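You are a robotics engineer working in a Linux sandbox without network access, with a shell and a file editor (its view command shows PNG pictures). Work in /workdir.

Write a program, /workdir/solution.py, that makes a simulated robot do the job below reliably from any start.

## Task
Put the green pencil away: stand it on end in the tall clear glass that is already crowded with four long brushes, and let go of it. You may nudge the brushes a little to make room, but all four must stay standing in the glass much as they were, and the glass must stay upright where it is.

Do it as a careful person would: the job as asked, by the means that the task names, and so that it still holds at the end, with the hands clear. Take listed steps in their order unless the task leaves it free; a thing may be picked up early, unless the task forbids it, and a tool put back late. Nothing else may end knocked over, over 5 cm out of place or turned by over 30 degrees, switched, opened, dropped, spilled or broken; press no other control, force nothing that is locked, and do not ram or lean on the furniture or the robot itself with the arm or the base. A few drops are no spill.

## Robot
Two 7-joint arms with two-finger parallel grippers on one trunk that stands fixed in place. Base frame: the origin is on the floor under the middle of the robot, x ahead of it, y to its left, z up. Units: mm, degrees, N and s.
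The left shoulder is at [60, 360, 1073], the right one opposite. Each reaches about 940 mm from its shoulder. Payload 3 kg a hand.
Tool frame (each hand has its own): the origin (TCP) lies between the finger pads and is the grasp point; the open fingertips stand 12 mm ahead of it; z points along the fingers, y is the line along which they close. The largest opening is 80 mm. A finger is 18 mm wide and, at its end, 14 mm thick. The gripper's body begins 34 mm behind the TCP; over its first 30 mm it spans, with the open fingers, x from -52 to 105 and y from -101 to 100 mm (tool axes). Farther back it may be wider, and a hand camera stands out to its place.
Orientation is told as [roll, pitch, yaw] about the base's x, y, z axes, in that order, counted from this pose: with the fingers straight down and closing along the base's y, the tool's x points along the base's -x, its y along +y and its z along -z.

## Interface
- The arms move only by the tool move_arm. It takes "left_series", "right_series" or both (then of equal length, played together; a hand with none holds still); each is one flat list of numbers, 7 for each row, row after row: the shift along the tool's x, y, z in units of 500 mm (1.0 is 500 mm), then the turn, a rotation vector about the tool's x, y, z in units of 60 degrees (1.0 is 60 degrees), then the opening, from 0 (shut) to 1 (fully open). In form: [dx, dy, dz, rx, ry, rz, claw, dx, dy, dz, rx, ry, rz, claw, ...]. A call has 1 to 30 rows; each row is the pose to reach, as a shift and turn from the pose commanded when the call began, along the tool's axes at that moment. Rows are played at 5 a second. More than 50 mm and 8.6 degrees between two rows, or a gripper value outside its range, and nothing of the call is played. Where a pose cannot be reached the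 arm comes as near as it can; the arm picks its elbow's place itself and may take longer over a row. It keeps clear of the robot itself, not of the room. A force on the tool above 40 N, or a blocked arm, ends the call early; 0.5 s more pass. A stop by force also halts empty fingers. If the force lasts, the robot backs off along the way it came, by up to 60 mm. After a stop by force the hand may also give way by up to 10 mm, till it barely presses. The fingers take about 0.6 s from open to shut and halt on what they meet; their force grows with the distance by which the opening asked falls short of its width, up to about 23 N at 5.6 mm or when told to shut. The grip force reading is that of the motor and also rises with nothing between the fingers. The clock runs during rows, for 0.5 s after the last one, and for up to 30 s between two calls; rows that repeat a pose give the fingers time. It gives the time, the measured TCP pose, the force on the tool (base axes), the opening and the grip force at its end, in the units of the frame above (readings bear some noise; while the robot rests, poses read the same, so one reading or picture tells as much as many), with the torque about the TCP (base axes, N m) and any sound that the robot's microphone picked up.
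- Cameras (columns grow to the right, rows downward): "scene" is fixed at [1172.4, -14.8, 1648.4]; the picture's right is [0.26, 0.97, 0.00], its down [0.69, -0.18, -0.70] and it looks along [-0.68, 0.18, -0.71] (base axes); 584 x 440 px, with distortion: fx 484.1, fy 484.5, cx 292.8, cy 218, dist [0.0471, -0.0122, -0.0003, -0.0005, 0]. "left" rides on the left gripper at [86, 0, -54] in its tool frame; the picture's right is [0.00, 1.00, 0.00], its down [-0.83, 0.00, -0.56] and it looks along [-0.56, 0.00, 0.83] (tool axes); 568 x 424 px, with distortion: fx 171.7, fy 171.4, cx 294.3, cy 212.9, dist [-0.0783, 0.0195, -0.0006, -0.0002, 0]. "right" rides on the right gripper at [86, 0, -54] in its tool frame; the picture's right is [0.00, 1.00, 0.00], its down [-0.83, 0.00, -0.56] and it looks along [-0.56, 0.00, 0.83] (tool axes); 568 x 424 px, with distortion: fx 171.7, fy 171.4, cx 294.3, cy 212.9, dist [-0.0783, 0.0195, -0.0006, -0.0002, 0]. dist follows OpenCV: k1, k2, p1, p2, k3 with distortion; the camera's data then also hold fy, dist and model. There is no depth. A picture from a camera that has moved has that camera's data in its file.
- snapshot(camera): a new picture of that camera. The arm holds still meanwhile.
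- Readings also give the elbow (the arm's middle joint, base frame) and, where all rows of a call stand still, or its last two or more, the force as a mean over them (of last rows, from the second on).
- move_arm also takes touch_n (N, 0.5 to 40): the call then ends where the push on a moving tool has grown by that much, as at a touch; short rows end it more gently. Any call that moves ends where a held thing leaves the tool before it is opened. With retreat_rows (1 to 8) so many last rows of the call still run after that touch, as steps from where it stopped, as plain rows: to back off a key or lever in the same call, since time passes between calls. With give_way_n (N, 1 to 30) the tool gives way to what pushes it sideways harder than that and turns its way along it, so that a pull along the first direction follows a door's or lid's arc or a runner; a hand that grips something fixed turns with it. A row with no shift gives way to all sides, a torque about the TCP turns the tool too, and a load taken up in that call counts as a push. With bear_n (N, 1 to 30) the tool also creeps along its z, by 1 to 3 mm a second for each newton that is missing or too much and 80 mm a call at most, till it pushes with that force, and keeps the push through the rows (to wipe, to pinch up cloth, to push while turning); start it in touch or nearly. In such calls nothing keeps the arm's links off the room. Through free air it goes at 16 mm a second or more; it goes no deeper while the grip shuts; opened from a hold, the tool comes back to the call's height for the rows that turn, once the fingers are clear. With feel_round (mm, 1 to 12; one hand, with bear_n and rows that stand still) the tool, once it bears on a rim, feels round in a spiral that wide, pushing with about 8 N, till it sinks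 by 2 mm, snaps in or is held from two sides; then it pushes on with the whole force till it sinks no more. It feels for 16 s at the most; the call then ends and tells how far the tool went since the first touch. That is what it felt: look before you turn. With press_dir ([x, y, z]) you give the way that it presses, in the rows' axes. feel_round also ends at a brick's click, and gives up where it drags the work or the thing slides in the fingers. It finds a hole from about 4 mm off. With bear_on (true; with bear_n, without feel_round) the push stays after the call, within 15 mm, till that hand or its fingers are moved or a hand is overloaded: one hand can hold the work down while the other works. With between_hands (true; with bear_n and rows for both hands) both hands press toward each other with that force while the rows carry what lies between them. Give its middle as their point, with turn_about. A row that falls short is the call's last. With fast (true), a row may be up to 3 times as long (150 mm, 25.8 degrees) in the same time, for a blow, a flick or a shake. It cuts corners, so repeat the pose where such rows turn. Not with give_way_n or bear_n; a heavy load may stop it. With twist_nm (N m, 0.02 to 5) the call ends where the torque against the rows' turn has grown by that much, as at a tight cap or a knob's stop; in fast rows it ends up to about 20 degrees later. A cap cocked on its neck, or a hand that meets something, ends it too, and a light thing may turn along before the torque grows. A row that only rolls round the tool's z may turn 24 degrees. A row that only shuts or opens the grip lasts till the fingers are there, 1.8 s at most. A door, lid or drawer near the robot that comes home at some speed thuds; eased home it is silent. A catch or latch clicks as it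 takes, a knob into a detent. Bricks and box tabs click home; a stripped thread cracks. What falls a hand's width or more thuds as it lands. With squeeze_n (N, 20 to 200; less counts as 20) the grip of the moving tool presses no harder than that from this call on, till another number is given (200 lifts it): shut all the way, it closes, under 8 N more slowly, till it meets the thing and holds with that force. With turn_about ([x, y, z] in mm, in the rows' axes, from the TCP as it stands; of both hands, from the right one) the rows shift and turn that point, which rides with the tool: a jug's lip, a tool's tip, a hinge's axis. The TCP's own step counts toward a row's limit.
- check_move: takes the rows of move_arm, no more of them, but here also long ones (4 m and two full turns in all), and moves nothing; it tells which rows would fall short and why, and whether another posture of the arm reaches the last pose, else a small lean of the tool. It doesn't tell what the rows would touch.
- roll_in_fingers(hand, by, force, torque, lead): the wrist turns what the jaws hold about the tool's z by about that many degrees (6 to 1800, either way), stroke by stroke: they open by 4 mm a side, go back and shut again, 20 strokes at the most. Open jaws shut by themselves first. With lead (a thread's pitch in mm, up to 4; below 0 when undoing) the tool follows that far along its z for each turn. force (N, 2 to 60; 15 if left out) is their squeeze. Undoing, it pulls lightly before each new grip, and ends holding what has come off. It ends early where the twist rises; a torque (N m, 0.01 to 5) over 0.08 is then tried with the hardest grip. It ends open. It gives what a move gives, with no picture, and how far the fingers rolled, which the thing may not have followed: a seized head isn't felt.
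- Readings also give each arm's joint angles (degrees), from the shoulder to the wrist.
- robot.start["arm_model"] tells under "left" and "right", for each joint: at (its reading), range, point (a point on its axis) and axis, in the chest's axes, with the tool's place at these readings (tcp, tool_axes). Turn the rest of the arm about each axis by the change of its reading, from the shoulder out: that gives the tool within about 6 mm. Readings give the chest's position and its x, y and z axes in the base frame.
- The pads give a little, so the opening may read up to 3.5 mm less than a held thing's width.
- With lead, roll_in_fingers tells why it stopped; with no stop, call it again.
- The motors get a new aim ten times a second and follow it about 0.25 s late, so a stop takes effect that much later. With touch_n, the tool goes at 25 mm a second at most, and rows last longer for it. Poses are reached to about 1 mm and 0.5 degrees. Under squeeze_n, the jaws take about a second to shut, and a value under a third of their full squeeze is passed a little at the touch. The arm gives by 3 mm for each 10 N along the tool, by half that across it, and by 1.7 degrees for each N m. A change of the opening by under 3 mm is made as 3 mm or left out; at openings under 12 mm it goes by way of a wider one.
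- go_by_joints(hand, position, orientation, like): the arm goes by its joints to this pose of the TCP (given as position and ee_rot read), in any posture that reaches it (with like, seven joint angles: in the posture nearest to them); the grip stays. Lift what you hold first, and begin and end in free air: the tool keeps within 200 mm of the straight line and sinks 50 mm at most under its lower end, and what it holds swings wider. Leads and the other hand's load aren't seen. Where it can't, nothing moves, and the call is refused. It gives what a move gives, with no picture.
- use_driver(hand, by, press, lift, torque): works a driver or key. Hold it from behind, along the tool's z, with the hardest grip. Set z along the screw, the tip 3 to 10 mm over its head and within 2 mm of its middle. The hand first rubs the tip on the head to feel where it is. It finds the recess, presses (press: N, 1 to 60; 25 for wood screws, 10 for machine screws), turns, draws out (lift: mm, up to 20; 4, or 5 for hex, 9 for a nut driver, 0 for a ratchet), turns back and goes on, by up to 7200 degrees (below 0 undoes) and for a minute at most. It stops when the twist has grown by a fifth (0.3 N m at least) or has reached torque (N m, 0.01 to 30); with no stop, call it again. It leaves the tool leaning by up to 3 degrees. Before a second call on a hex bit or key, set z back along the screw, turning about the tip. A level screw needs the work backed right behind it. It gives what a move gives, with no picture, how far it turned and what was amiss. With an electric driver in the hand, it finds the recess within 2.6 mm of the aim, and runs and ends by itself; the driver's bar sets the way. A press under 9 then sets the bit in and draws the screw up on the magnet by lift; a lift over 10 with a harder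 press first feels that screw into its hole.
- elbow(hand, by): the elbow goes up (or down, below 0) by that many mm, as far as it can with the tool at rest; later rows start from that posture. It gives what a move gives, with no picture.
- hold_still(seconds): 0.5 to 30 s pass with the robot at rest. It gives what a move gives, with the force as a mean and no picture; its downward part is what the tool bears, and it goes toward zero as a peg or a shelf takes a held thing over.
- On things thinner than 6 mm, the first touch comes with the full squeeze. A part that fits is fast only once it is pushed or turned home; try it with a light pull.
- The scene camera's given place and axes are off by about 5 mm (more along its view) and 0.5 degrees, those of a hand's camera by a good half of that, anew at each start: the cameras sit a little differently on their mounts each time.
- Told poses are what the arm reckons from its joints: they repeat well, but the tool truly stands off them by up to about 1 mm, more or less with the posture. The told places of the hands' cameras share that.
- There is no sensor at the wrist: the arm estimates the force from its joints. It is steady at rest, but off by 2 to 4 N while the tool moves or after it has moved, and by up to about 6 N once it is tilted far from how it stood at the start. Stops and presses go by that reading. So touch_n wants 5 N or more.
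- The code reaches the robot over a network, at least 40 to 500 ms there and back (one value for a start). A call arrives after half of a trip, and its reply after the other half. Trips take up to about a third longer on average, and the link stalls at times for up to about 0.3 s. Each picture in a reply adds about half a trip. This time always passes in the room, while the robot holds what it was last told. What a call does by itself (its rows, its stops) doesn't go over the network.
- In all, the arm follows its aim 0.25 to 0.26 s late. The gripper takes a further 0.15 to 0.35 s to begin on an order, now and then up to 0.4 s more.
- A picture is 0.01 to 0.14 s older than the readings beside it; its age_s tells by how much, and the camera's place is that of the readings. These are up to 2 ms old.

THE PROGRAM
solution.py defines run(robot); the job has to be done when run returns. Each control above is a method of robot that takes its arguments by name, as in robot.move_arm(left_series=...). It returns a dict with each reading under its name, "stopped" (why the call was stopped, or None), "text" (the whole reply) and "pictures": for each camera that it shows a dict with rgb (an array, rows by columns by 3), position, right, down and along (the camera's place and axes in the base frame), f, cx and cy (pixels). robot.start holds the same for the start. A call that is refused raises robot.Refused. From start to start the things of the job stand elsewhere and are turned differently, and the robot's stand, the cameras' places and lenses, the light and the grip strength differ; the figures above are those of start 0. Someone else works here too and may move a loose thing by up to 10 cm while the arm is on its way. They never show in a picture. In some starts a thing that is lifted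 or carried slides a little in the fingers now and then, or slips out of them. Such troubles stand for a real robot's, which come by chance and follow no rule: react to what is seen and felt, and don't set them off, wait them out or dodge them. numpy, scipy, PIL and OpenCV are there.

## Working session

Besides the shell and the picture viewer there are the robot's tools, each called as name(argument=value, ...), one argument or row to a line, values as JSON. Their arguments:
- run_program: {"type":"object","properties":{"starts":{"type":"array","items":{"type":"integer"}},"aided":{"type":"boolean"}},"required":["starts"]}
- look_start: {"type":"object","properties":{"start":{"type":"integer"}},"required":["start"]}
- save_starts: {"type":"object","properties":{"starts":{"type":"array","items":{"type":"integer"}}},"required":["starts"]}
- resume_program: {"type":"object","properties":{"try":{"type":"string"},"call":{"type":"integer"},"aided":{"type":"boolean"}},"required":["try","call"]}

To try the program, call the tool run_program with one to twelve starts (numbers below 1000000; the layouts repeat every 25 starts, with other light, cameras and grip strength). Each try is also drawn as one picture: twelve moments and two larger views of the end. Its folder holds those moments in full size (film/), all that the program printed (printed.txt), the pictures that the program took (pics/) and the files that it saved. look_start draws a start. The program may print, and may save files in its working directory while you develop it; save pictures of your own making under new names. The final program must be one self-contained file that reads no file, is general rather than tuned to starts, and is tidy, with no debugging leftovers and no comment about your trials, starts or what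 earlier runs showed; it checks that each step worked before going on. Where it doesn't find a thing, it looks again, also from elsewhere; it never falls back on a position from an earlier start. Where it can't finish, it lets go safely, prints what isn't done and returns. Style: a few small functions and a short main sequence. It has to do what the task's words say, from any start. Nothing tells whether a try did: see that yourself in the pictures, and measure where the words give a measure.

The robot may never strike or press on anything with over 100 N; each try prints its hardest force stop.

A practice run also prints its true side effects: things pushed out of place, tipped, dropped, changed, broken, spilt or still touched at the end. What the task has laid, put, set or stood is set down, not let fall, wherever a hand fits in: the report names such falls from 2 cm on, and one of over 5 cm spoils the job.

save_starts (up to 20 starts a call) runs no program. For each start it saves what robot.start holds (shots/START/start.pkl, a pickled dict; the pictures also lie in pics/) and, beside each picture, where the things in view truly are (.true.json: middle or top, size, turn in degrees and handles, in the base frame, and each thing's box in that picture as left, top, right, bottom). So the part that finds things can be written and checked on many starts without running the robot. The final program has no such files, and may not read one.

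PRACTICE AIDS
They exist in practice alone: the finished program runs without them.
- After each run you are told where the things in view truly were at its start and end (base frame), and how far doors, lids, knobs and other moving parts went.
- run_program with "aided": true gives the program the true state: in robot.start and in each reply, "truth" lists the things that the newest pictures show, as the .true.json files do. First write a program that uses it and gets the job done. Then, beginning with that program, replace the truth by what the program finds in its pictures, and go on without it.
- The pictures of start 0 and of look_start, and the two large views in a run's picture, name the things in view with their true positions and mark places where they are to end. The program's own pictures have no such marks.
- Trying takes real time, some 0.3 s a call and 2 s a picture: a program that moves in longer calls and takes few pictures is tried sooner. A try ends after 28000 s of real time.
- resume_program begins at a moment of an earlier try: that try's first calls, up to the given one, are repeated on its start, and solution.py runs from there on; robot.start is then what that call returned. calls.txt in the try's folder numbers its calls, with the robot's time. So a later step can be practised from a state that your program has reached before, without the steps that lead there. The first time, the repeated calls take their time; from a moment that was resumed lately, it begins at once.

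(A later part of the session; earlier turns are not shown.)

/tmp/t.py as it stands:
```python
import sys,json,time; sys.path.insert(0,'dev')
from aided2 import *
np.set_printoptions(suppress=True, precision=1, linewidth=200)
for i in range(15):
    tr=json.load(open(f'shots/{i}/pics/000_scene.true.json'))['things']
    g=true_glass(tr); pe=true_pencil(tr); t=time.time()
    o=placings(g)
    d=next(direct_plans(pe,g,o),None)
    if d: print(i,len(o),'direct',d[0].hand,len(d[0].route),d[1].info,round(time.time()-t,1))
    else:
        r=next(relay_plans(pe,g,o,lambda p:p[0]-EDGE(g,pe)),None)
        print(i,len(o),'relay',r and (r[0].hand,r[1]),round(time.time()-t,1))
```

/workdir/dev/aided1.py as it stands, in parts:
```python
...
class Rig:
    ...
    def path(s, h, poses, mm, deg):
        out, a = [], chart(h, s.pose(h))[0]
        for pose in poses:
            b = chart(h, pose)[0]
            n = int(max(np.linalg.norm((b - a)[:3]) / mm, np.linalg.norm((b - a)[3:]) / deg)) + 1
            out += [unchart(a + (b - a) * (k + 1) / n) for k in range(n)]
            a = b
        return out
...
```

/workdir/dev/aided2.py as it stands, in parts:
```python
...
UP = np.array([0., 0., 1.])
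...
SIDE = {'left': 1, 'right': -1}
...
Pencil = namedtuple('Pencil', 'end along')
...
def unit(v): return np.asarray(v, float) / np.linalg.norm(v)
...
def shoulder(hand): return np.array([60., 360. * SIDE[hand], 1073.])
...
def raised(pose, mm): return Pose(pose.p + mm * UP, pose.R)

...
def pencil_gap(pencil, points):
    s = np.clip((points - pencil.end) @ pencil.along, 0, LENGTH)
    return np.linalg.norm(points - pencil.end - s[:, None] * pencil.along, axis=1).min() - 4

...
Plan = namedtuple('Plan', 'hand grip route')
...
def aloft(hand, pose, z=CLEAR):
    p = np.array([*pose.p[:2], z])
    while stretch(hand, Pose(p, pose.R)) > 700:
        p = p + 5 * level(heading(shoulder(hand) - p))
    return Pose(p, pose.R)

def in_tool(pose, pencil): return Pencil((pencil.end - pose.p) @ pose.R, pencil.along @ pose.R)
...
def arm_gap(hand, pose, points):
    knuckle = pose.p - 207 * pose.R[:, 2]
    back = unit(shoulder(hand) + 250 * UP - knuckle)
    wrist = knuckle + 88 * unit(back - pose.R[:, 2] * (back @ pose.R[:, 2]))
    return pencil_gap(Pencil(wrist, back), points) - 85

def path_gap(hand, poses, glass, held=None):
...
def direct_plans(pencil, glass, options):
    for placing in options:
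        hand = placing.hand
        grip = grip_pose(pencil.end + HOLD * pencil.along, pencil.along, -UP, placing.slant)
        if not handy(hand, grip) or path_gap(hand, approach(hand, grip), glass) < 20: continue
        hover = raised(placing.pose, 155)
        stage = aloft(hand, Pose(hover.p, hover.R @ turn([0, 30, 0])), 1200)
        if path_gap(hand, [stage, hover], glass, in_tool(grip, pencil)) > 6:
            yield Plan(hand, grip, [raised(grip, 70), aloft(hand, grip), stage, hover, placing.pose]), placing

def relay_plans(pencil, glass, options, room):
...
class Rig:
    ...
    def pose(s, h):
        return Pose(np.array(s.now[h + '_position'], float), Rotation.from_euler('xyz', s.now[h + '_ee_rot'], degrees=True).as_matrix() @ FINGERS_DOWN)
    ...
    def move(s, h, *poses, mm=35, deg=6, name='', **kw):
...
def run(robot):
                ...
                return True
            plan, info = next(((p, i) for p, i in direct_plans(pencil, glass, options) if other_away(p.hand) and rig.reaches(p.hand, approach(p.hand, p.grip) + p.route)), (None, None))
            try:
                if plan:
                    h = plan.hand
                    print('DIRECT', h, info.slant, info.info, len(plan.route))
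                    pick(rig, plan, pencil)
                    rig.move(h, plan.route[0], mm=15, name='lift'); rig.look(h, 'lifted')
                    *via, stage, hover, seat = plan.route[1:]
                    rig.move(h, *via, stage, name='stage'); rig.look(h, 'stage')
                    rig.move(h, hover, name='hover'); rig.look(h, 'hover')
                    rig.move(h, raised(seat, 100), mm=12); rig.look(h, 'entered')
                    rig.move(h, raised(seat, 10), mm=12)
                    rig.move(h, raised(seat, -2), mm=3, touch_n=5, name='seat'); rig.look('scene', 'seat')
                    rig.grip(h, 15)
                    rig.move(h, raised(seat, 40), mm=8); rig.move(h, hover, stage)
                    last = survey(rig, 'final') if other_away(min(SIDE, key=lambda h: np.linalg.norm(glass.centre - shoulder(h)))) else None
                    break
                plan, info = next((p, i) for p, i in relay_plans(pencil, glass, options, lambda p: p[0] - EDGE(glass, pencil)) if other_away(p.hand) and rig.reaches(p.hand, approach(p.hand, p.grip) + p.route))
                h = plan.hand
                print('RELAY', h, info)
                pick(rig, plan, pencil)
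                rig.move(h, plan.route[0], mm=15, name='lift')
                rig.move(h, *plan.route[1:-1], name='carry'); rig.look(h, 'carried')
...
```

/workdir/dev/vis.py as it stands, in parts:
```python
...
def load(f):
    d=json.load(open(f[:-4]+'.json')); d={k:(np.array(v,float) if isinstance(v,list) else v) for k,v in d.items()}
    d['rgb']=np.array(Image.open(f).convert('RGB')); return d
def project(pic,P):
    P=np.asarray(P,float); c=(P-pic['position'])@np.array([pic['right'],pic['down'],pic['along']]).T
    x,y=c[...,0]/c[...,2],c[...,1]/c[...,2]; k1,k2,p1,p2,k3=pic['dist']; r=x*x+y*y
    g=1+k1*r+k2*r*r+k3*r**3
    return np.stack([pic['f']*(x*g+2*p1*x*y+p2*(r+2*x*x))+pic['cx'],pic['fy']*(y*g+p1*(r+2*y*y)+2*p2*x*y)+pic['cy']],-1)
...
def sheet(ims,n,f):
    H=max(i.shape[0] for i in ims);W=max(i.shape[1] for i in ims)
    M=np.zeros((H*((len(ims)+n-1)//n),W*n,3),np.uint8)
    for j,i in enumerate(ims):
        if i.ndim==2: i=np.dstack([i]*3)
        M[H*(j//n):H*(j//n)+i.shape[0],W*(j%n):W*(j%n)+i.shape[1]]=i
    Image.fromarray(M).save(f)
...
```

```bash
cd /workdir; python3 - <<'E'
import sys,json,time; sys.path.insert(0,'dev')
from aided2 import *
from vis import *
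def fk_points(s,h):
    m=s['arm_model'][h]; return np.array(m['point'])+s['chest position'],np.array(m['axis'])
ims=[]
for i,h in [(2,'right'),(4,'right'),(1,'left'),(9,'right'),(10,'left'),(5,'left')]:
    s=pickle.load(open(f'shots/{i}/start.pkl','rb')); pic=s['pictures']['scene']
    P,A=fk_points(s,h); w=P[4]; a=A[5]*np.sign(A[5]@np.cross(UP,w-shoulder(h)))  # to the arm's left
    back=unit(P[3]-w)
    im=cv2.resize(pic['rgb'],None,fx=1.5,fy=1.5,interpolation=cv2.INTER_CUBIC)
    for t in (-130,-100,-56,0,56,100,130):
        u,v=project(pic,w+t*a)*1.5; cv2.circle(im,(int(u),int(v)),3,(255,0,0) if t<0 else (0,0,255) if t>0 else (0,200,0),-1)
    ims.append(im[:450])
sheet(ims,2,'/tmp/a.png')
E
```

```text
(no output)
```

View /tmp/a.png

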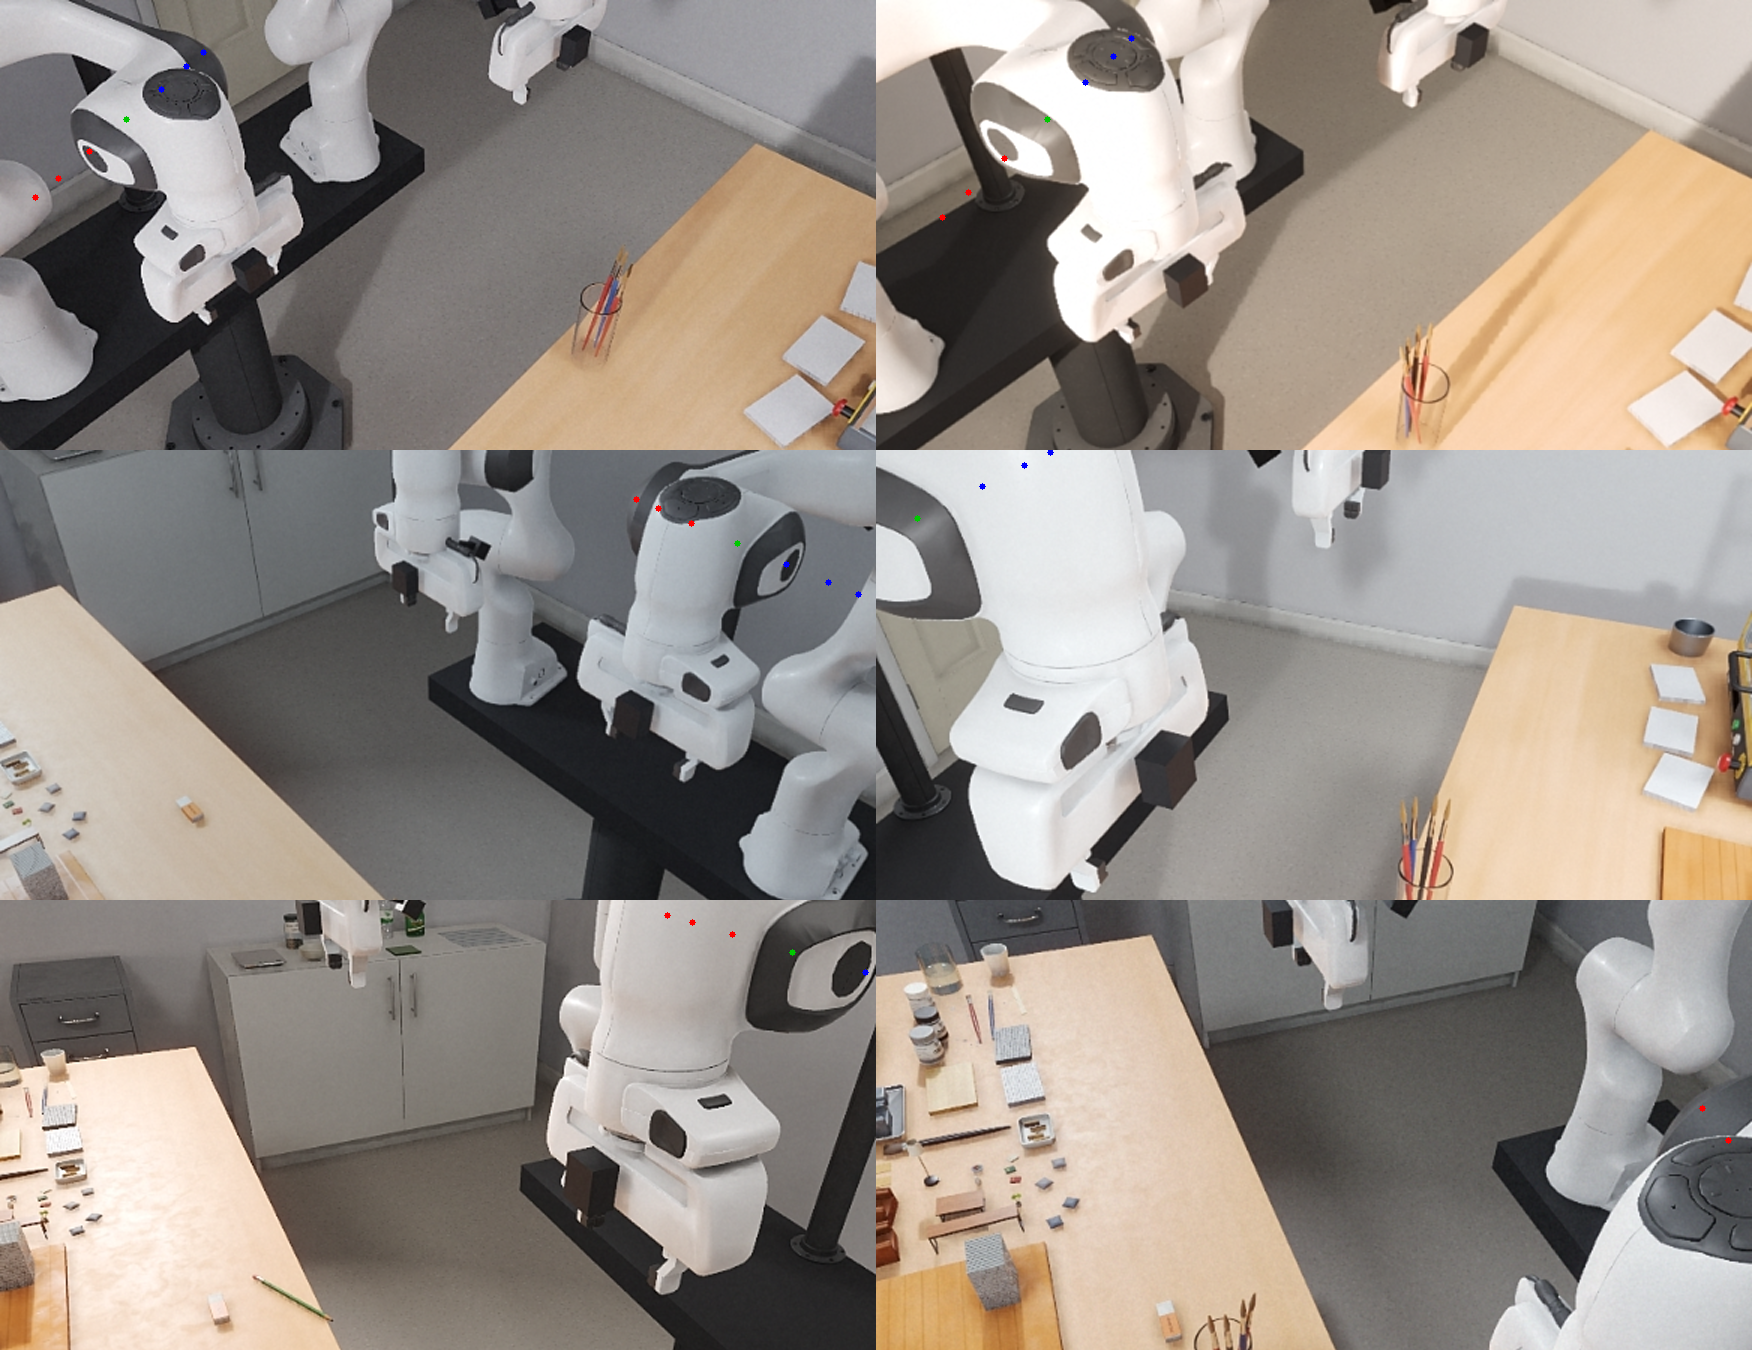

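```bash
cd /workdir; python3 - <<'E'
s=open('dev/aided2.py').read()
s=s.replace("    return pencil_gap(Pencil(wrist, back), points) - 85","""    hub = wrist + 72 * SIDE[hand] * unit(np.cross(back, pose.R[:, 2]))
    return min(pencil_gap(Pencil(start, back), points) for start in (wrist, hub)) - 60""")
s=s.replace("""        if path_gap(hand, [stage, hover], glass, in_tool(grip, pencil)) > 6:
            yield Plan(hand, grip, [raised(grip, 70), aloft(hand, grip), stage, hover, placing.pose]), placing
""","""        yield Plan(hand, grip, [raised(grip, 70), aloft(hand, grip), stage, aloft(hand, hover, 1215), hover, placing.pose]), placing
""")
s=s.replace("*via, stage, hover, seat = plan","*via, stage, top, hover, seat = plan").replace("rig.move(h, hover, name='hover')","rig.move(h, top, hover, name='hover')").replace("rig.move(h, hover, stage)","rig.move(h, hover, top, stage)")
open('dev/aided2.py','w').write(s)
E
cp dev/aided2.py solution.py; python3 /tmp/t.py
```

```text
0 14 direct left 6 {'way': 252, 'side': 135, 'out': 11, 'low': 8, 'gap': 17, 'room': 7, 'far': 659, 'bend': 120} 0.3
1 14 relay ('left', ((55, -1, 24, 0, 36), True, Pencil(end=array([775., 586., 804.]), along=array([-0., -1.,  0.])))) 1.0
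2 13 relay ('right', ((86, -1, 12, 0, 100), False, Pencil(end=array([775.,  36., 804.]), along=array([-0., -1.,  0.])))) 1.0
3 8 direct left 6 {'way': 288, 'side': 210, 'out': 18, 'low': 8, 'gap': 14, 'room': 6, 'far': 542, 'bend': 61} 0.4
4 6 relay ('right', ((86, -1, 12, 0, 46), False, Pencil(end=array([727.7, -16.9, 804. ]), along=array([ 0.3, -1. ,  0. ])))) 1.0
5 10 relay ('right', ((86, -1, 12, 0, 46), True, Pencil(end=array([ 739.2, -239.2,  804. ]), along=array([ 0.7, -0.7,  0. ])))) 1.4
6 10 relay ('right', ((86, -1, 0, 0, 100), False, Pencil(end=array([752.7,  33.1, 804. ]), along=array([ 0.3, -1. ,  0. ])))) 0.9
7 10 direct left 6 {'way': 288, 'side': 210, 'out': 18, 'low': 8, 'gap': 15, 'room': 7, 'far': 642, 'bend': 63} 0.4
8 10 relay ('left', ((86, -1, 12, 0, 100), False, Pencil(end=array([768. , 124.5, 804. ]), along=array([-0.5, -0.9,  0. ])))) 1.2
9 12 relay ('right', ((25, -1, 24, 0, 51), False, Pencil(end=array([ 797.3, -433.1,  804. ]), along=array([-0.3,  1. ,  0. ])))) 0.9
10 14 relay ('right', ((86, 1, 0, 0, 100), False, Pencil(end=array([752.7,  33.1, 804. ]), along=array([ 0.3, -1. ,  0. ])))) 1.0
11 18 direct right 6 {'way': 342, 'side': 195, 'out': 18, 'low': 8, 'gap': 18, 'room': 7, 'far': 666, 'bend': 60} 0.4
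12 13 direct right 6 {'way': 72, 'side': 300, 'out': 11, 'low': 8, 'gap': 15, 'room': 7, 'far': 598, 'bend': 53} 0.3
13 3 relay ('left', ((86, 1, 0, 0, 32), False, Pencil(end=array([772.3,  83.1, 804. ]), along=array([-0.3, -1. ,  0. ])))) 0.8
14 18 direct left 6 {'way': 276, 'side': 165, 'out': 11, 'low': 8, 'gap': 15, 'room': 7, 'far': 523, 'bend': 77} 0.3
```

run_program(
  starts=[0,1,2,3,4,5,6,7,8,9,10,11],
  aided=true,
)

```text
start 0: the program ran to its end; ended at 79 s after 57 calls; force stops 0; side effects: none; picture: runs/005_start0/film.png
truly, at the start (base frame, mm): pencil middle [631.0, -140.0, 804.0], turned -101.0 degrees; tall glass middle [641.0, 468.0, 875.0], turned -169.0 degrees; art brush middle [623.0, 458.0, 926.0], turned -151.0 degrees; art brush middle [631.0, 449.0, 926.0], turned -119.0 degrees; art brush middle [648.0, 447.0, 926.0], turned -71.0 degrees; art brush middle [657.0, 456.0, 924.0], turned -75.0 degrees
truly, at the end (base frame, mm): pencil middle [647.0, 483.0, 899.0], turned -141.0 degrees; tall glass middle [641.0, 468.0, 875.0], turned -169.0 degrees; art brush middle [623.0, 458.0, 926.0], turned -151.0 degrees; art brush middle [631.0, 449.0, 926.0], turned -119.0 degrees; art brush middle [648.0, 447.0, 926.0], turned -71.0 degrees; art brush middle [657.0, 456.0, 924.0], turned -75.0 degrees
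truly, parts that move: engraver emergency stop slides from 0 (shut) to 6 (open) mm: 0 at the start, 0 to 0 on the way, 0 at the end
76.   9.  42. -73.] est -80 655 open 36.1 t 36.9
move  left [690.  -82.2 815.7] err [0.3 0.  0.1] 0.1 None [ 22.  56.  15.  76.   9.  42. -73.] est -80 655 open 36.1 t 37.7
grip 6.6 22.9 None
    in hand: centre [-64.8  -0.4  36.3] dist 74.3 [682.0, -155.0, 804.0] [798.0, 809.0]
move lift left [689.3 -82.9 883.8] err [-0.3 -0.5 -0.6] 0.4 None [ 21.  49.  15.  78.   9.  46. -71.] est -78 650 open 6.6 t 41.3
    in hand: centre [-65.3  -0.7  35.9] dist 74.5 [681.0, -156.0, 872.0] [866.0, 878.0]
move stage left [ 636.2  486.1 1200.8] err [0.1 0.1 0.8] 0.4 None [-36.  43.   6.  68.  78. 138.  70.] est 61 659 open 6.6 t 50.3
    in hand: centre [-64.3  -0.4  36.1] dist 73.7 [623.0, 441.0, 1144.0] [1067.0, 1220.0]
move hover left [ 635.9  485.3 1127.4] err [-0.2 -0.7  0. ] 0.5 None [-26.  37.  -5.  70.  54. 126.  50.] est 46 657 open 6.6 t 52.7
    in hand: centre [-65.1  -0.8  36.4] dist 74.6 [634.0, 472.0, 1054.0] [968.0, 1141.0]
move  left [ 636.4  486.3 1072. ] err [ 0.3  0.3 -0.4] 0.2 None [-25.  39.  -6.  74.  51. 122.  45.] est 43 649 open 6.6 t 54.5
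    in hand: centre [-64.6  -0.2  36.2] dist 74.1 [634.0, 474.0, 999.0] [913.0, 1085.0]
move  left [635.9 486.2 982.8] err [-0.2  0.2  0.4] 0.3 None [-24.  44.  -6.  77.  49. 116.  38.] est 39 642 open 6.6 t 56.9
    in hand: centre [-65.5  -0.6  36.2] dist 74.8 [634.0, 474.0, 909.0] [823.0, 996.0]
move seat left [636.7 486.3 973.1] err [0.6 0.3 2.7] 0.4 stopped in row 5 (left hand): the force on the tool changed by as much as was asked; the commanded pose now li [-24.  46.  -6.  76.  48. 115.  38.] est 38 645 open 6.6 t 58.7
    in hand: centre [-64.7   0.1  36.3] dist 74.2 [634.0, 474.0, 900.0] [814.0, 986.0]
grip 14.7 0.1 None
move  left [ 635.3  486.2 1012.7] err [-0.8  0.2  0.3] 0.3 None [-25.  42.  -5.  76.  49. 118.  40.] est 40 643 open 14.7 t 62.1
move  left [ 635.3  485.3 1200.4] err [-0.8 -0.7  0.4] 0.5 None [-35.  43.   6.  68.  78. 139.  69.] est 61 658 open 14.7 t 65.3
move survey left [ 610.5  493.1 1119.3] err [ 0.4 -0.3 -0.7] 0.2 None [-17.   1.   3. 110.  -0.  69. -53.] est -53 541 open 14.7 t 69.7
move survey left [ 601.5  461.  1119.9] err [-0.2  0.3 -0.1] 0.5 None [-15.  -1.   4. 113.   0.  68.   0.] est 0 528 open 14.7 t 71.9
move survey left [ 622.   433.4 1120.4] err [0.7 0.2 0.4] 0.4 None [-13.   2.   6. 109.  -0.  70.  53.] est 53 544 open 14.7 t 74.1
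move park left [ 499.4  420.2 1149. ] err [-0.6  0.2 -1. ] 0.5 None [ -6. -21.  -1. 129.  -1.  71. -43.] est -43 453 open 79.6 t 78.5

start 1: the program ran to its end; ended at 113 s after 59 calls; force stops 0; side effects: none; picture: runs/005_start1/film.png
truly, at the start (base frame, mm): pencil middle [801.0, -37.0, 804.0], turned 116.0 degrees; tall glass middle [737.0, 202.0, 875.0], turned -31.0 degrees; art brush middle [757.0, 197.0, 926.0], turned -13.0 degrees; art brush middle [757.0, 209.0, 926.0], turned 18.0 degrees; art brush middle [746.0, 222.0, 926.0], turned 66.0 degrees; art brush middle [733.0, 222.0, 924.0], turned 63.0 degrees
truly, at the end (base frame, mm): pencil middle [741.0, 184.0, 900.0], turned 112.0 degrees; tall glass middle [737.0, 202.0, 875.0], turned -31.0 degrees; art brush middle [757.0, 197.0, 926.0], turned -13.0 degrees; art brush middle [757.0, 209.0, 926.0], turned 18.0 degrees; art brush middle [746.0, 222.0, 926.0], turned 66.0 degrees; art brush middle [733.0, 222.0, 924.0], turned 63.0 degrees
right [ 786.5 -114.5  815.9] err [-0.1  0.   0. ] 0.0 None [  17.   65.   -5.   53.   26.   70. -116.] est -117 700 open 36.0 t 58.4
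grip 6.6 40.1 None
    in hand: centre [-65.   -0.7  35.5] dist 74.0 [750.0, -51.0, 804.0] [799.0, 810.0]
move lift right [ 786.3 -116.1  884.8] err [-0.2 -0.9  0.4] 0.3 None [  17.   58.   -5.   56.   25.   74. -114.] est -116 696 open 6.6 t 63.3
    in hand: centre [-64.6   0.1  35.3] dist 73.6 [750.0, -53.0, 874.0] [868.0, 880.0]
move stage right [ 726.5  184.4 1200.2] err [-0.2  0.9  0.2] 0.1 None [ 76.  53. -52.  65. -79.  41. -56.] est -52 667 open 6.6 t 71.8
    in hand: centre [-64.1  -0.2  35.1] dist 73.1 [772.0, 184.0, 1143.0] [1066.0, 1221.0]
move hover right [ 727.2  183.5 1127.9] err [0.5 0.  0.7] 0.2 None [ 64.  46. -32.  67. -55.  36. -84.] est -71 668 open 6.6 t 75.3
    in hand: centre [-64.   -0.2  34.7] dist 72.8 [738.0, 188.0, 1056.0] [970.0, 1142.0]
move  right [ 725.6  183.  1071. ] err [-1.1 -0.5 -1.2] 0.2 None [ 65.  49. -33.  70. -59.  34. -77.] est -66 660 open 6.6 t 78.0
    in hand: centre [-63.8   0.3  35.5] dist 73.0 [737.0, 187.0, 999.0] [913.0, 1085.0]
move  right [727.5 183.  982.2] err [ 0.8 -0.5  0. ] 0.4 None [ 66.  58. -36.  69. -60.  31. -69.] est -60 662 open 6.6 t 81.3
    in hand: centre [-64.4  -0.3  34.6] dist 73.1 [738.0, 187.0, 910.0] [824.0, 996.0]
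move seat right [726.8 183.5 971.9] err [0.1 0.  1.7] 0.4 None [ 66.  59. -37.  68. -60.  30. -68.] est -59 662 open 6.6 t 83.3
    in hand: centre [-63.9   0.2  35. ] dist 72.9 [738.0, 187.0, 900.0] [814.0, 986.0]
grip 15.6 0.1 None
move  right [ 726.1  182.9 1012.6] err [-0.6 -0.6  0.4] 0.3 None [ 66.  55. -36.  70. -60.  31. -71.] est -61 659 open 15.6 t 88.4
move  right [ 727.   184.6 1199. ] err [ 0.3  1.1 -1. ] 0.1 None [ 76.  54. -53.  65. -78.  41. -56.] est -52 668 open 15.6 t 92.2
move park right [ 500.2 -421.6 1150.8] err [ 0.2 -1.6  0.8] 0.2 None [ 65. -45. -56. 126. -36.  84. -12.] est -43 457 open 79.8 t 98.5
move survey left [ 717.5  239.2 1119.6] err [-1.4  1.5 -0.4] 0.2 None [  6.  20.   5.  84.  -2.  76. -52.] est -53 633 open 79.8 t 101.6
move survey left [ 698.2  210.8 1119.4] err [ 0.2 -0.3 -0.6] 0.2 None [12. 18.  1. 88. -0. 75.  0.] est 0 621 open 79.8 t 105.5
move survey left [ 705.3  177.9 1120.5] err [ 0.3 -0.1  0.5] 0.2 None [18. 21. -3. 83.  1. 76. 52.] est 53 636 open 79.8 t 108.5
move park left [ 501.  419. 1150.] err [ 1. -1.  0.] 0.4 None [  8. -21. -14. 129.  -5.  72. -38.] est -43 456 open 79.8 t 113.0

start 2: the program ran to its end; ended at 148 s after 105 calls; force stops 0; side effects: none; picture: runs/005_start2/film.png
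truly, at the start (base frame, mm): pencil middle [811.0, -169.0, 804.0], turned -84.0 degrees; tall glass middle [770.0, 231.0, 875.0], turned -22.0 degrees; art brush middle [791.0, 229.0, 926.0], turned -3.0 degrees; art brush middle [789.0, 241.0, 926.0], turned 28.0 degrees; art brush middle [775.0, 252.0, 926.0], turned 76.0 degrees; art brush middle [763.0, 249.0, 924.0], turned 73.0 degrees; eraser middle [729.0, -300.0, 806.0], turned -90.0 degrees
truly, at the end (base frame, mm): pencil middle [762.0, 227.0, 897.0], turned 24.0 degrees; tall glass middle [770.0, 231.0, 875.0], turned -22.0 degrees; art brush middle [761.0, 220.0, 920.0], turned -148.0 degrees; art brush middle [789.0, 242.0, 926.0], turned 25.0 degrees; art brush middle [775.0, 252.0, 926.0], turned 76.0 degrees; art brush middle [763.0, 249.0, 924.0], turned 73.0 degrees; eraser middle [729.0, -300.0, 806.0], turned -90.0 degrees
truly, parts that move: engraver emergency stop slides from 0 (shut) to 6 (open) mm: 0 at the start, 0 to 0 on the way, 0 at the end
[775.0, -49.0, 873.0] [867.0, 879.0]
move stage left [ 766.2  212.6 1199.9] err [ 0.2  0.4 -0.1] 0.3 None [ 64.  30. -47.  98. -92.  67. -56.] est -59 564 open 6.7 t 118.3
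    in hand: centre [-59.9   0.5  42. ] dist 73.2 [801.0, 252.0, 1149.0] [1077.0, 1221.0]
move hover left [ 765.3  211.6 1127.9] err [-0.7 -0.6  0.6] 0.3 None [ 54.  26. -38.  97. -66.  55. -71.] est -69 572 open 6.7 t 121.1
    in hand: centre [-61.1   0.4  42.9] dist 74.6 [778.0, 227.0, 1056.0] [970.0, 1143.0]
move  left [ 766.9  212.3 1071.6] err [ 0.9  0.1 -0.7] 0.3 None [ 55.  31. -39.  98. -67.  52. -66.] est -65 566 open 6.7 t 123.2
    in hand: centre [-62.    0.5  42.2] dist 75.1 [779.0, 227.0, 999.0] [913.0, 1085.0]
move  left [765.9 213.1 982.2] err [-0.1  0.9 -0.1] 0.3 None [ 53.  39. -37.  99. -69.  49. -57.] est -59 562 open 6.7 t 125.9
    GLASS CHANGED [[770.0, 231.0], [791.0, 229.0], [789.0, 241.0], [775.0, 252.0], [763.0, 249.0]] [[770.0, 231.0], [791.0, 227.0], [789.0, 242.0], [775.0, 252.0], [763.0, 249.0]]
    in hand: centre [-62.    0.3  41.7] dist 74.7 [778.0, 228.0, 910.0] [824.0, 996.0]
move seat left [766.6 211.5 972.1] err [ 0.6 -0.7  1.8] 0.4 None [ 53.  40. -37.  99. -69.  49. -56.] est -58 564 open 6.7 t 127.4
    GLASS CHANGED [[770.0, 231.0], [791.0, 227.0], [789.0, 242.0], [775.0, 252.0], [763.0, 249.0]] [[770.0, 231.0], [787.0, 219.0], [789.0, 242.0], [775.0, 252.0], [763.0, 249.0]]
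    in hand: centre [-61.7   0.   42.2] dist 74.8 [779.0, 227.0, 900.0] [814.0, 986.0]
grip 14.7 0.0 None
move  left [ 766.1  212.5 1010.6] err [ 0.1  0.3 -1.7] 0.5 None [ 53.  36. -37.  99. -68.  50. -60.] est -61 562 open 14.7 t 132.0
move  left [ 765.2  212.7 1200.4] err [-0.8  0.5  0.4] 0.2 None [ 64.  29. -46.  98. -93.  68. -56.] est -59 563 open 14.7 t 135.3
    GLASS CHANGED [[770.0, 231.0], [787.0, 219.0], [789.0, 242.0], [775.0, 252.0], [763.0, 249.0]] [[770.0, 231.0], [761.0, 220.0], [789.0, 242.0], [775.0, 252.0], [763.0, 249.0]]
move survey left [ 750.7  264.7 1120.1] err [ 0.5 -1.   0.1] 0.2 None [ 25.  28. -24.  74.  11.  80. -58.] est -53 659 open 14.7 t 139.3
move survey left [ 730.7  239.1 1119.5] err [ 0.1  0.9 -0.5] 0.3 None [ 35.  26. -32.  79.  14.  78.  -7.] est 0 646 open 14.7 t 141.8
move survey left [ 739.3  205.1 1119.2] err [ 0.1 -0.3 -0.8] 0.1 None [ 40.  32. -39.  74.  20.  81.  42.] est 52 659 open 14.7 t 144.2
move park left [ 499.5  420.4 1150.9] err [-0.5  0.4  0.9] 0.3 None [ 42. -29. -42. 128. -20.  75. -26.] est -43 455 open 80.0 t 148.1

start 3: the program ran to its end; ended at 109 s after 73 calls; force stops 0; side effects: none; picture: runs/005_start3/film.png
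truly, at the start (base frame, mm): pencil middle [758.0, -169.0, 804.0], turned -56.0 degrees; tall glass middle [758.0, 225.0, 875.0], turned -80.0 degrees; art brush middle [768.0, 206.0, 926.0], turned -62.0 degrees; art brush middle [777.0, 214.0, 926.0], turned -30.0 degrees; art brush middle [779.0, 232.0, 926.0], turned 18.0 degrees; art brush middle [770.0, 241.0, 924.0], turned 14.0 degrees
truly, at the end (base frame, mm): pencil middle [744.0, 212.0, 900.0], turned 49.0 degrees; tall glass middle [758.0, 225.0, 875.0], turned -80.0 degrees; art brush middle [768.0, 206.0, 926.0], turned -62.0 degrees; art brush middle [777.0, 214.0, 926.0], turned -30.0 degrees; art brush middle [779.0, 232.0, 926.0], turned 17.0 degrees; art brush middle [770.0, 241.0, 924.0], turned 14.0 degrees
truly, parts that move: engraver emergency stop slides from 0 (shut) to 6 (open) mm: 0 at the start, 0 to 0 on the way, 0 at the end
9.  66.  -2.  33. -18.] est -24 678 open 35.6 t 66.4
move  left [774.3 -48.3 815.2] err [ 0.  -0.2 -0.1] 0.1 None [ 23.  62.   9.  66.  -2.  33. -18.] est -24 678 open 35.6 t 67.2
grip 6.4 39.3 None
    in hand: centre [-64.8   0.2  35.9] dist 74.1 [826.0, -100.0, 804.0] [800.0, 808.0]
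move lift left [774.7 -48.3 883.9] err [ 0.3  0.1 -0.5] 0.4 None [ 23.  55.   9.  68.  -2.  38. -17.] est -22 673 open 6.4 t 71.1
    in hand: centre [-64.6  -0.2  35.8] dist 73.8 [826.0, -100.0, 872.0] [867.0, 876.0]
move stage left [ 737.3  224.7 1200. ] err [-0.5 -0.3  0. ] 0.3 None [-24.  19.  22. 104. 100.  79.  51.] est 54 540 open 6.4 t 79.8
    in hand: centre [-63.7   0.8  36.4] dist 73.4 [755.0, 182.0, 1143.0] [1066.0, 1220.0]
move hover left [ 737.3  224.8 1127.9] err [-0.5 -0.2  0.7] 0.4 None [-17.  17.  18. 104.  75.  61.  62.] est 63 542 open 6.4 t 82.4
    in hand: centre [-63.5   0.5  35.6] dist 72.8 [745.0, 216.0, 1056.0] [970.0, 1142.0]
move  left [ 738.1  224.7 1071.4] err [ 0.3 -0.3 -0.8] 0.2 None [-17.  21.  18. 106.  78.  58.  56.] est 59 533 open 6.4 t 84.2
    in hand: centre [-63.9   0.4  35.9] dist 73.3 [746.0, 216.0, 999.0] [913.0, 1085.0]
move  left [737.3 225.  982.6] err [-0.5 -0.   0.4] 0.1 None [-16.  29.  18. 106.  81.  56.  47.] est 53 530 open 6.4 t 86.6
    in hand: centre [-64.    0.6  36.2] dist 73.6 [745.0, 216.0, 910.0] [824.0, 996.0]
move seat left [737.9 225.6 972.2] err [0.1 0.6 2. ] 0.2 stopped in row 5 (left hand): the force on the tool changed by as much as was asked; the commanded pose now li [-16.  30.  18. 106.  81.  56.  46.] est 52 531 open 6.4 t 88.6
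    in hand: centre [-63.8   0.1  35.8] dist 73.2 [746.0, 217.0, 900.0] [814.0, 986.0]
grip 15.4 0.0 None
move  left [ 737.9  225.6 1012.1] err [ 0.1  0.6 -0.1] 0.1 None [-16.  26.  18. 106.  80.  57.  50.] est 55 530 open 15.4 t 92.2
move  left [ 737.5  225.5 1200.5] err [-0.3  0.5  0.5] 0.1 None [-23.  19.  21. 103. 100.  80.  52.] est 54 541 open 15.4 t 95.6
move survey left [ 738.8  259.4 1119.3] err [ 0.2 -0.6 -0.7] 0.2 None [ -2.  25.  14.  78.  -6.  78. -49.] est -52 650 open 15.4 t 101.1
move survey left [ 718.8  232.6 1120.7] err [0.1 0.  0.7] 0.1 None [ 4. 21.  8. 83. -3. 76.  2.] est 0 636 open 15.4 t 103.3
move survey left [ 726.7  200.2 1119.7] err [-0.2  0.4 -0.3] 0.0 None [11. 24.  3. 78. -1. 78. 53.] est 53 649 open 15.4 t 105.5
move park left [ 500.7  419.6 1149.7] err [ 0.7 -0.4 -0.3] 0.3 None [  0. -21.  -7. 129.  -2.  72. -41.] est -43 456 open 80.0 t 109.3

start 4: the program ran to its end; ended at 99 s after 66 calls; force stops 0; side effects: none; picture: runs/005_start4/film.png
truly, at the start (base frame, mm): pencil middle [766.0, -39.0, 804.0], turned -124.0 degrees; tall glass middle [772.0, 92.0, 875.0], turned 114.0 degrees; art brush middle [758.0, 107.0, 926.0], turned 133.0 degrees; art brush middle [751.0, 98.0, 926.0], turned 164.0 degrees; art brush middle [753.0, 80.0, 926.0], turned -148.0 degrees; art brush middle [764.0, 73.0, 924.0], turned -151.0 degrees
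truly, at the end (base frame, mm): pencil middle [786.0, 104.0, 900.0], turned -132.0 degrees; tall glass middle [772.0, 92.0, 875.0], turned 114.0 degrees; art brush middle [758.0, 107.0, 926.0], turned 133.0 degrees; art brush middle [751.0, 98.0, 926.0], turned 164.0 degrees; art brush middle [753.0, 80.0, 926.0], turned -148.0 degrees; art brush middle [764.0, 73.0, 924.0], turned -151.0 degrees
truly, parts that move: engraver emergency stop slides from 0 (shut) to 6 (open) mm: 0 at the start, 0 to 0 on the way, 0 at the end
ose now li [ 31.  62.  -2.  58.   2.  59. -46.] est -45 692 open 35.6 t 53.7
move  left [732.5 -30.5 814.4] err [-0.3 -0.2 -0.1] 0.4 None [ 31.  62.  -2.  59.   2.  59. -46.] est -45 692 open 35.6 t 54.6
grip 6.6 32.4 None
    in hand: centre [-73.4   0.1  10.4] dist 74.2 [752.0, -101.0, 804.0] [800.0, 808.0]
move lift left [733.2 -30.2 881.5] err [ 0.1  0.3 -0.5] 0.1 None [ 31.  56.  -2.  60.   1.  64. -45.] est -45 690 open 6.6 t 58.3
    in hand: centre [-73.3  -0.2  10.4] dist 74.0 [752.0, -101.0, 871.0] [867.0, 875.0]
move stage left [ 789.9  109.7 1200.8] err [ 0.1 -0.1  0.8] 0.4 None [-10.  49.  23.  70. 104.  96.  66.] est 67 658 open 6.6 t 68.3
    in hand: centre [-74.2   0.    8.5] dist 74.7 [782.0, 63.0, 1143.0] [1069.0, 1218.0]
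move hover left [ 789.3  109.6 1126.5] err [-0.5 -0.2 -0.2] 0.2 None [-3. 47. 10. 67. 85. 90. 70.] est 65 666 open 6.6 t 70.9
    in hand: centre [-74.1  -0.4   8.9] dist 74.6 [784.0, 98.0, 1053.0] [966.0, 1139.0]
move  left [ 790.2  110.2 1071.5] err [ 0.4  0.4 -0.2] 0.2 None [-3. 51. 10. 67. 84. 90. 66.] est 62 665 open 6.6 t 72.8
    in hand: centre [-74.1   0.4   9.6] dist 74.8 [784.0, 98.0, 998.0] [911.0, 1084.0]
move  left [789.6 110.  981.6] err [-0.2  0.2 -0.1] 0.3 None [-3. 59. 10. 65. 83. 89. 60.] est 57 670 open 6.6 t 75.3
    in hand: centre [-74.2  -0.    9.3] dist 74.8 [784.0, 98.0, 908.0] [821.0, 994.0]
move seat left [789.6 110.1 974. ] err [-0.2  0.3  4.3] 0.4 stopped in row 4 (left hand): the force on the tool changed by as much as was asked; the commanded pose now li [-3. 60. 10. 65. 82. 89. 59.] est 57 671 open 6.6 t 76.8
    in hand: centre [-74.6   0.2   9.7] dist 75.2 [784.0, 98.0, 900.0] [814.0, 986.0]
grip 14.5 0.0 None
move  left [ 790.3  109.5 1011.1] err [ 0.5 -0.3 -0.6] 0.1 None [-4. 57. 11. 66. 82. 89. 62.] est 59 668 open 14.5 t 80.3
move  left [ 789.2  109.6 1201.2] err [-0.6 -0.2  1.2] 0.2 None [-10.  49.  23.  70. 104.  96.  67.] est 67 658 open 14.5 t 83.7
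move survey left [ 758.7  130.6 1119.9] err [-0.   0.9 -0.1] 0.4 None [ 20.  38.  -3.  56.   1.  86. -53.] est -52 695 open 14.5 t 90.2
move survey left [ 734.7  105.3 1119.2] err [ 0.1 -0.8 -0.8] 0.2 None [ 28.  34. -12.  64.   6.  83.  -3.] est 0 682 open 14.5 t 92.6
move survey left [ 736.6   72.7 1120.3] err [-0.5  0.3  0.3] 0.1 None [ 33.  38. -17.  57.  11.  86.  48.] est 52 695 open 14.5 t 94.8
move park left [ 499.5  420.  1149.7] err [-0.5  0.  -0.3] 0.5 None [ 26. -24. -29. 129. -12.  73. -33.] est -43 454 open 79.9 t 98.7

start 5: the program ran to its end; ended at 128 s after 80 calls; force stops 0; side effects: none; picture: runs/005_start5/film.png
truly, at the start (base frame, mm): pencil middle [698.0, 35.0, 804.0], turned 155.0 degrees; tall glass middle [762.0, -93.0, 875.0], turned 46.0 degrees; art brush middle [771.0, -74.0, 926.0], turned 64.0 degrees; art brush middle [760.0, -72.0, 926.0], turned 96.0 degrees; art brush middle [744.0, -80.0, 926.0], turned 144.0 degrees; art brush middle [742.0, -93.0, 924.0], turned 140.0 degrees
truly, at the end (base frame, mm): pencil middle [773.0, -107.0, 899.0], turned 102.0 degrees; tall glass middle [762.0, -93.0, 875.0], turned 46.0 degrees; art brush middle [771.0, -74.0, 926.0], turned 64.0 degrees; art brush middle [760.0, -71.0, 926.0], turned 96.0 degrees; art brush middle [744.0, -80.0, 926.0], turned 144.0 degrees; art brush middle [742.0, -93.0, 924.0], turned 140.0 degrees
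.1 -0.2  5.2] 0.4 stopped in row 4 (right hand): the force on the tool changed by as much as was asked; the commanded pose now l [12. 44. -4. 93.  4. 43. 51.] est 53 604 open 36.0 t 82.5
move  right [ 741.7 -254.3  813.3] err [0.1 0.2 0.1] 0.0 None [12. 44. -4. 93.  4. 43. 51.] est 53 604 open 36.0 t 83.5
grip 6.5 34.1 None
    in hand: centre [-72.9   0.4   9.2] dist 73.4 [794.0, -305.0, 804.0] [799.0, 809.0]
move lift right [ 741.2 -254.2  881.5] err [-0.3  0.1 -0.5] 0.1 None [12. 37. -4. 94.  3. 50. 51.] est 53 602 open 6.5 t 88.0
    in hand: centre [-72.6   0.7   9.5] dist 73.2 [794.0, -304.0, 872.0] [867.0, 877.0]
move stage right [ 779.3 -105.5 1200. ] err [0.  0.4 0. ] 0.3 None [-11.  36.  23.  90. 116.  84.  52.] est 57 598 open 6.5 t 96.1
    in hand: centre [-73.2  -0.5  10. ] dist 73.9 [784.0, -60.0, 1142.0] [1065.0, 1218.0]
move hover right [ 778.2 -105.7 1126.8] err [-1.1  0.2 -0.2] 0.2 None [-6. 32. 16. 90. 94. 69. 61.] est 63 595 open 6.5 t 99.1
    in hand: centre [-73.1   0.   10.4] dist 73.8 [775.0, -94.0, 1054.0] [968.0, 1140.0]
move  right [ 779.7 -105.8 1072.5] err [0.4 0.1 0.5] 0.4 None [-6. 37. 16. 90. 94. 69. 56.] est 59 594 open 6.5 t 101.4
    in hand: centre [-72.7  -0.1   9.8] dist 73.3 [777.0, -95.0, 1000.0] [913.0, 1086.0]
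move  right [ 779.1 -106.4  981.5] err [-0.2 -0.5 -0.5] 0.2 None [-4. 45. 14. 88. 96. 71. 49.] est 54 600 open 6.5 t 104.3
    in hand: centre [-72.8   0.   10.1] dist 73.5 [776.0, -95.0, 909.0] [823.0, 995.0]
move seat right [ 779.4 -105.9  972.6] err [0.1 0.  2.6] 0.4 None [-4. 46. 14. 88. 95. 71. 49.] est 54 603 open 6.5 t 105.9
    in hand: centre [-72.9  -0.1   9.6] dist 73.5 [776.0, -95.0, 900.0] [814.0, 986.0]
grip 14.6 0.0 None
move  right [ 778.8 -105.6 1010.2] err [-0.5  0.3 -1.8] 0.5 None [-4. 42. 14. 89. 95. 70. 52.] est 56 596 open 14.6 t 110.5
move  right [ 779.3 -106.9 1200. ] err [ 0. -1.  0.] 0.2 None [-12.  36.  24.  90. 116.  84.  52.] est 57 598 open 14.6 t 114.1
move survey right [ 727.6  -72.8 1119.5] err [ 0.5  0.7 -0.5] 0.5 None [24. 34. -0. 62. -0. 84. 53.] est 53 687 open 14.6 t 118.8
move survey right [ 724.  -107.  1119.4] err [-0.6  0.2 -0.6] 0.5 None [16. 30.  6. 69. -3. 81.  1.] est -1 671 open 14.6 t 121.5
move survey right [ 749.4 -131.4 1120.2] err [ 0.5 -0.6  0.2] 0.2 None [ 10.  35.  13.  61.  -7.  84. -49.] est -53 687 open 14.6 t 124.1
move park right [ 498.3 -418.8 1150.7] err [-1.7  1.2  0.7] 0.4 None [ -8. -21.  -0. 129.  -0.  72. -42.] est -42 453 open 80.0 t 128.3

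start 6: the program ran to its end; ended at 117 s after 66 calls; force stops 0; side effects: none; picture: runs/005_start6/film.png
truly, at the start (base frame, mm): pencil middle [780.0, -80.0, 804.0], turned -141.0 degrees; tall glass middle [784.0, 171.0, 875.0], turned -89.0 degrees; art brush middle [791.0, 151.0, 926.0], turned -71.0 degrees; art brush middle [801.0, 157.0, 926.0], turned -40.0 degrees; art brush middle [806.0, 174.0, 926.0], turned 8.0 degrees; art brush middle [798.0, 185.0, 924.0], turned 5.0 degrees
truly, at the end (base frame, mm): pencil middle [776.0, 181.0, 898.0], turned -84.0 degrees; tall glass middle [784.0, 171.0, 875.0], turned -89.0 degrees; art brush middle [791.0, 151.0, 926.0], turned -71.0 degrees; art brush middle [801.0, 157.0, 926.0], turned -40.0 degrees; art brush middle [806.0, 174.0, 926.0], turned 8.0 degrees; art brush middle [798.0, 185.0, 924.0], turned 5.0 degrees
 58. -52.] est -49 689 open 36.3 t 64.2
move  left [757.2  20.2 813.1] err [0.3 0.  0. ] 0.5 None [ 29.  62.  -5.  60.   6.  59. -51.] est -49 690 open 36.3 t 65.3
grip 6.8 31.0 None
    in hand: centre [-72.7  -0.4   9.2] dist 73.3 [776.0, -50.0, 804.0] [800.0, 808.0]
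move lift left [756.2  20.8 881.6] err [-0.9  0.3 -0.4] 0.3 None [ 29.  55.  -5.  62.   5.  64. -51.] est -49 687 open 6.8 t 70.0
    in hand: centre [-72.   -0.5   8.6] dist 72.5 [774.0, -49.0, 873.0] [869.0, 876.0]
move stage left [ 764.4  169.3 1199.5] err [-0.1  0.5 -0.5] 0.1 None [ -6.  29.   8.  97. 120.  93.  45.] est 49 572 open 6.6 t 81.0
    in hand: centre [-74.1  -0.2  12.4] dist 75.1 [783.0, 126.0, 1141.0] [1066.0, 1217.0]
move hover left [ 764.1  168.4 1127.4] err [-0.4 -0.4  0.2] 0.2 None [ -1.  25.   4.  99. 100.  72.  50.] est 53 559 open 6.6 t 84.2
    in hand: centre [-73.5  -0.4  11.7] dist 74.4 [773.0, 160.0, 1054.0] [968.0, 1140.0]
move  left [ 765.2  168.9 1071.7] err [ 0.7  0.1 -0.5] 0.2 None [  0.  29.   2. 100. 102.  74.  45.] est 50 557 open 6.6 t 86.6
    in hand: centre [-73.7  -0.3  12.2] dist 74.8 [774.0, 160.0, 998.0] [912.0, 1084.0]
move  left [764.1 169.2 982.5] err [-0.4  0.4  0.3] 0.3 None [ -1.  38.   2.  98. 102.  75.  38.] est 45 563 open 6.6 t 89.7
    in hand: centre [-74.5   0.1  11.6] dist 75.4 [772.0, 161.0, 908.0] [822.0, 994.0]
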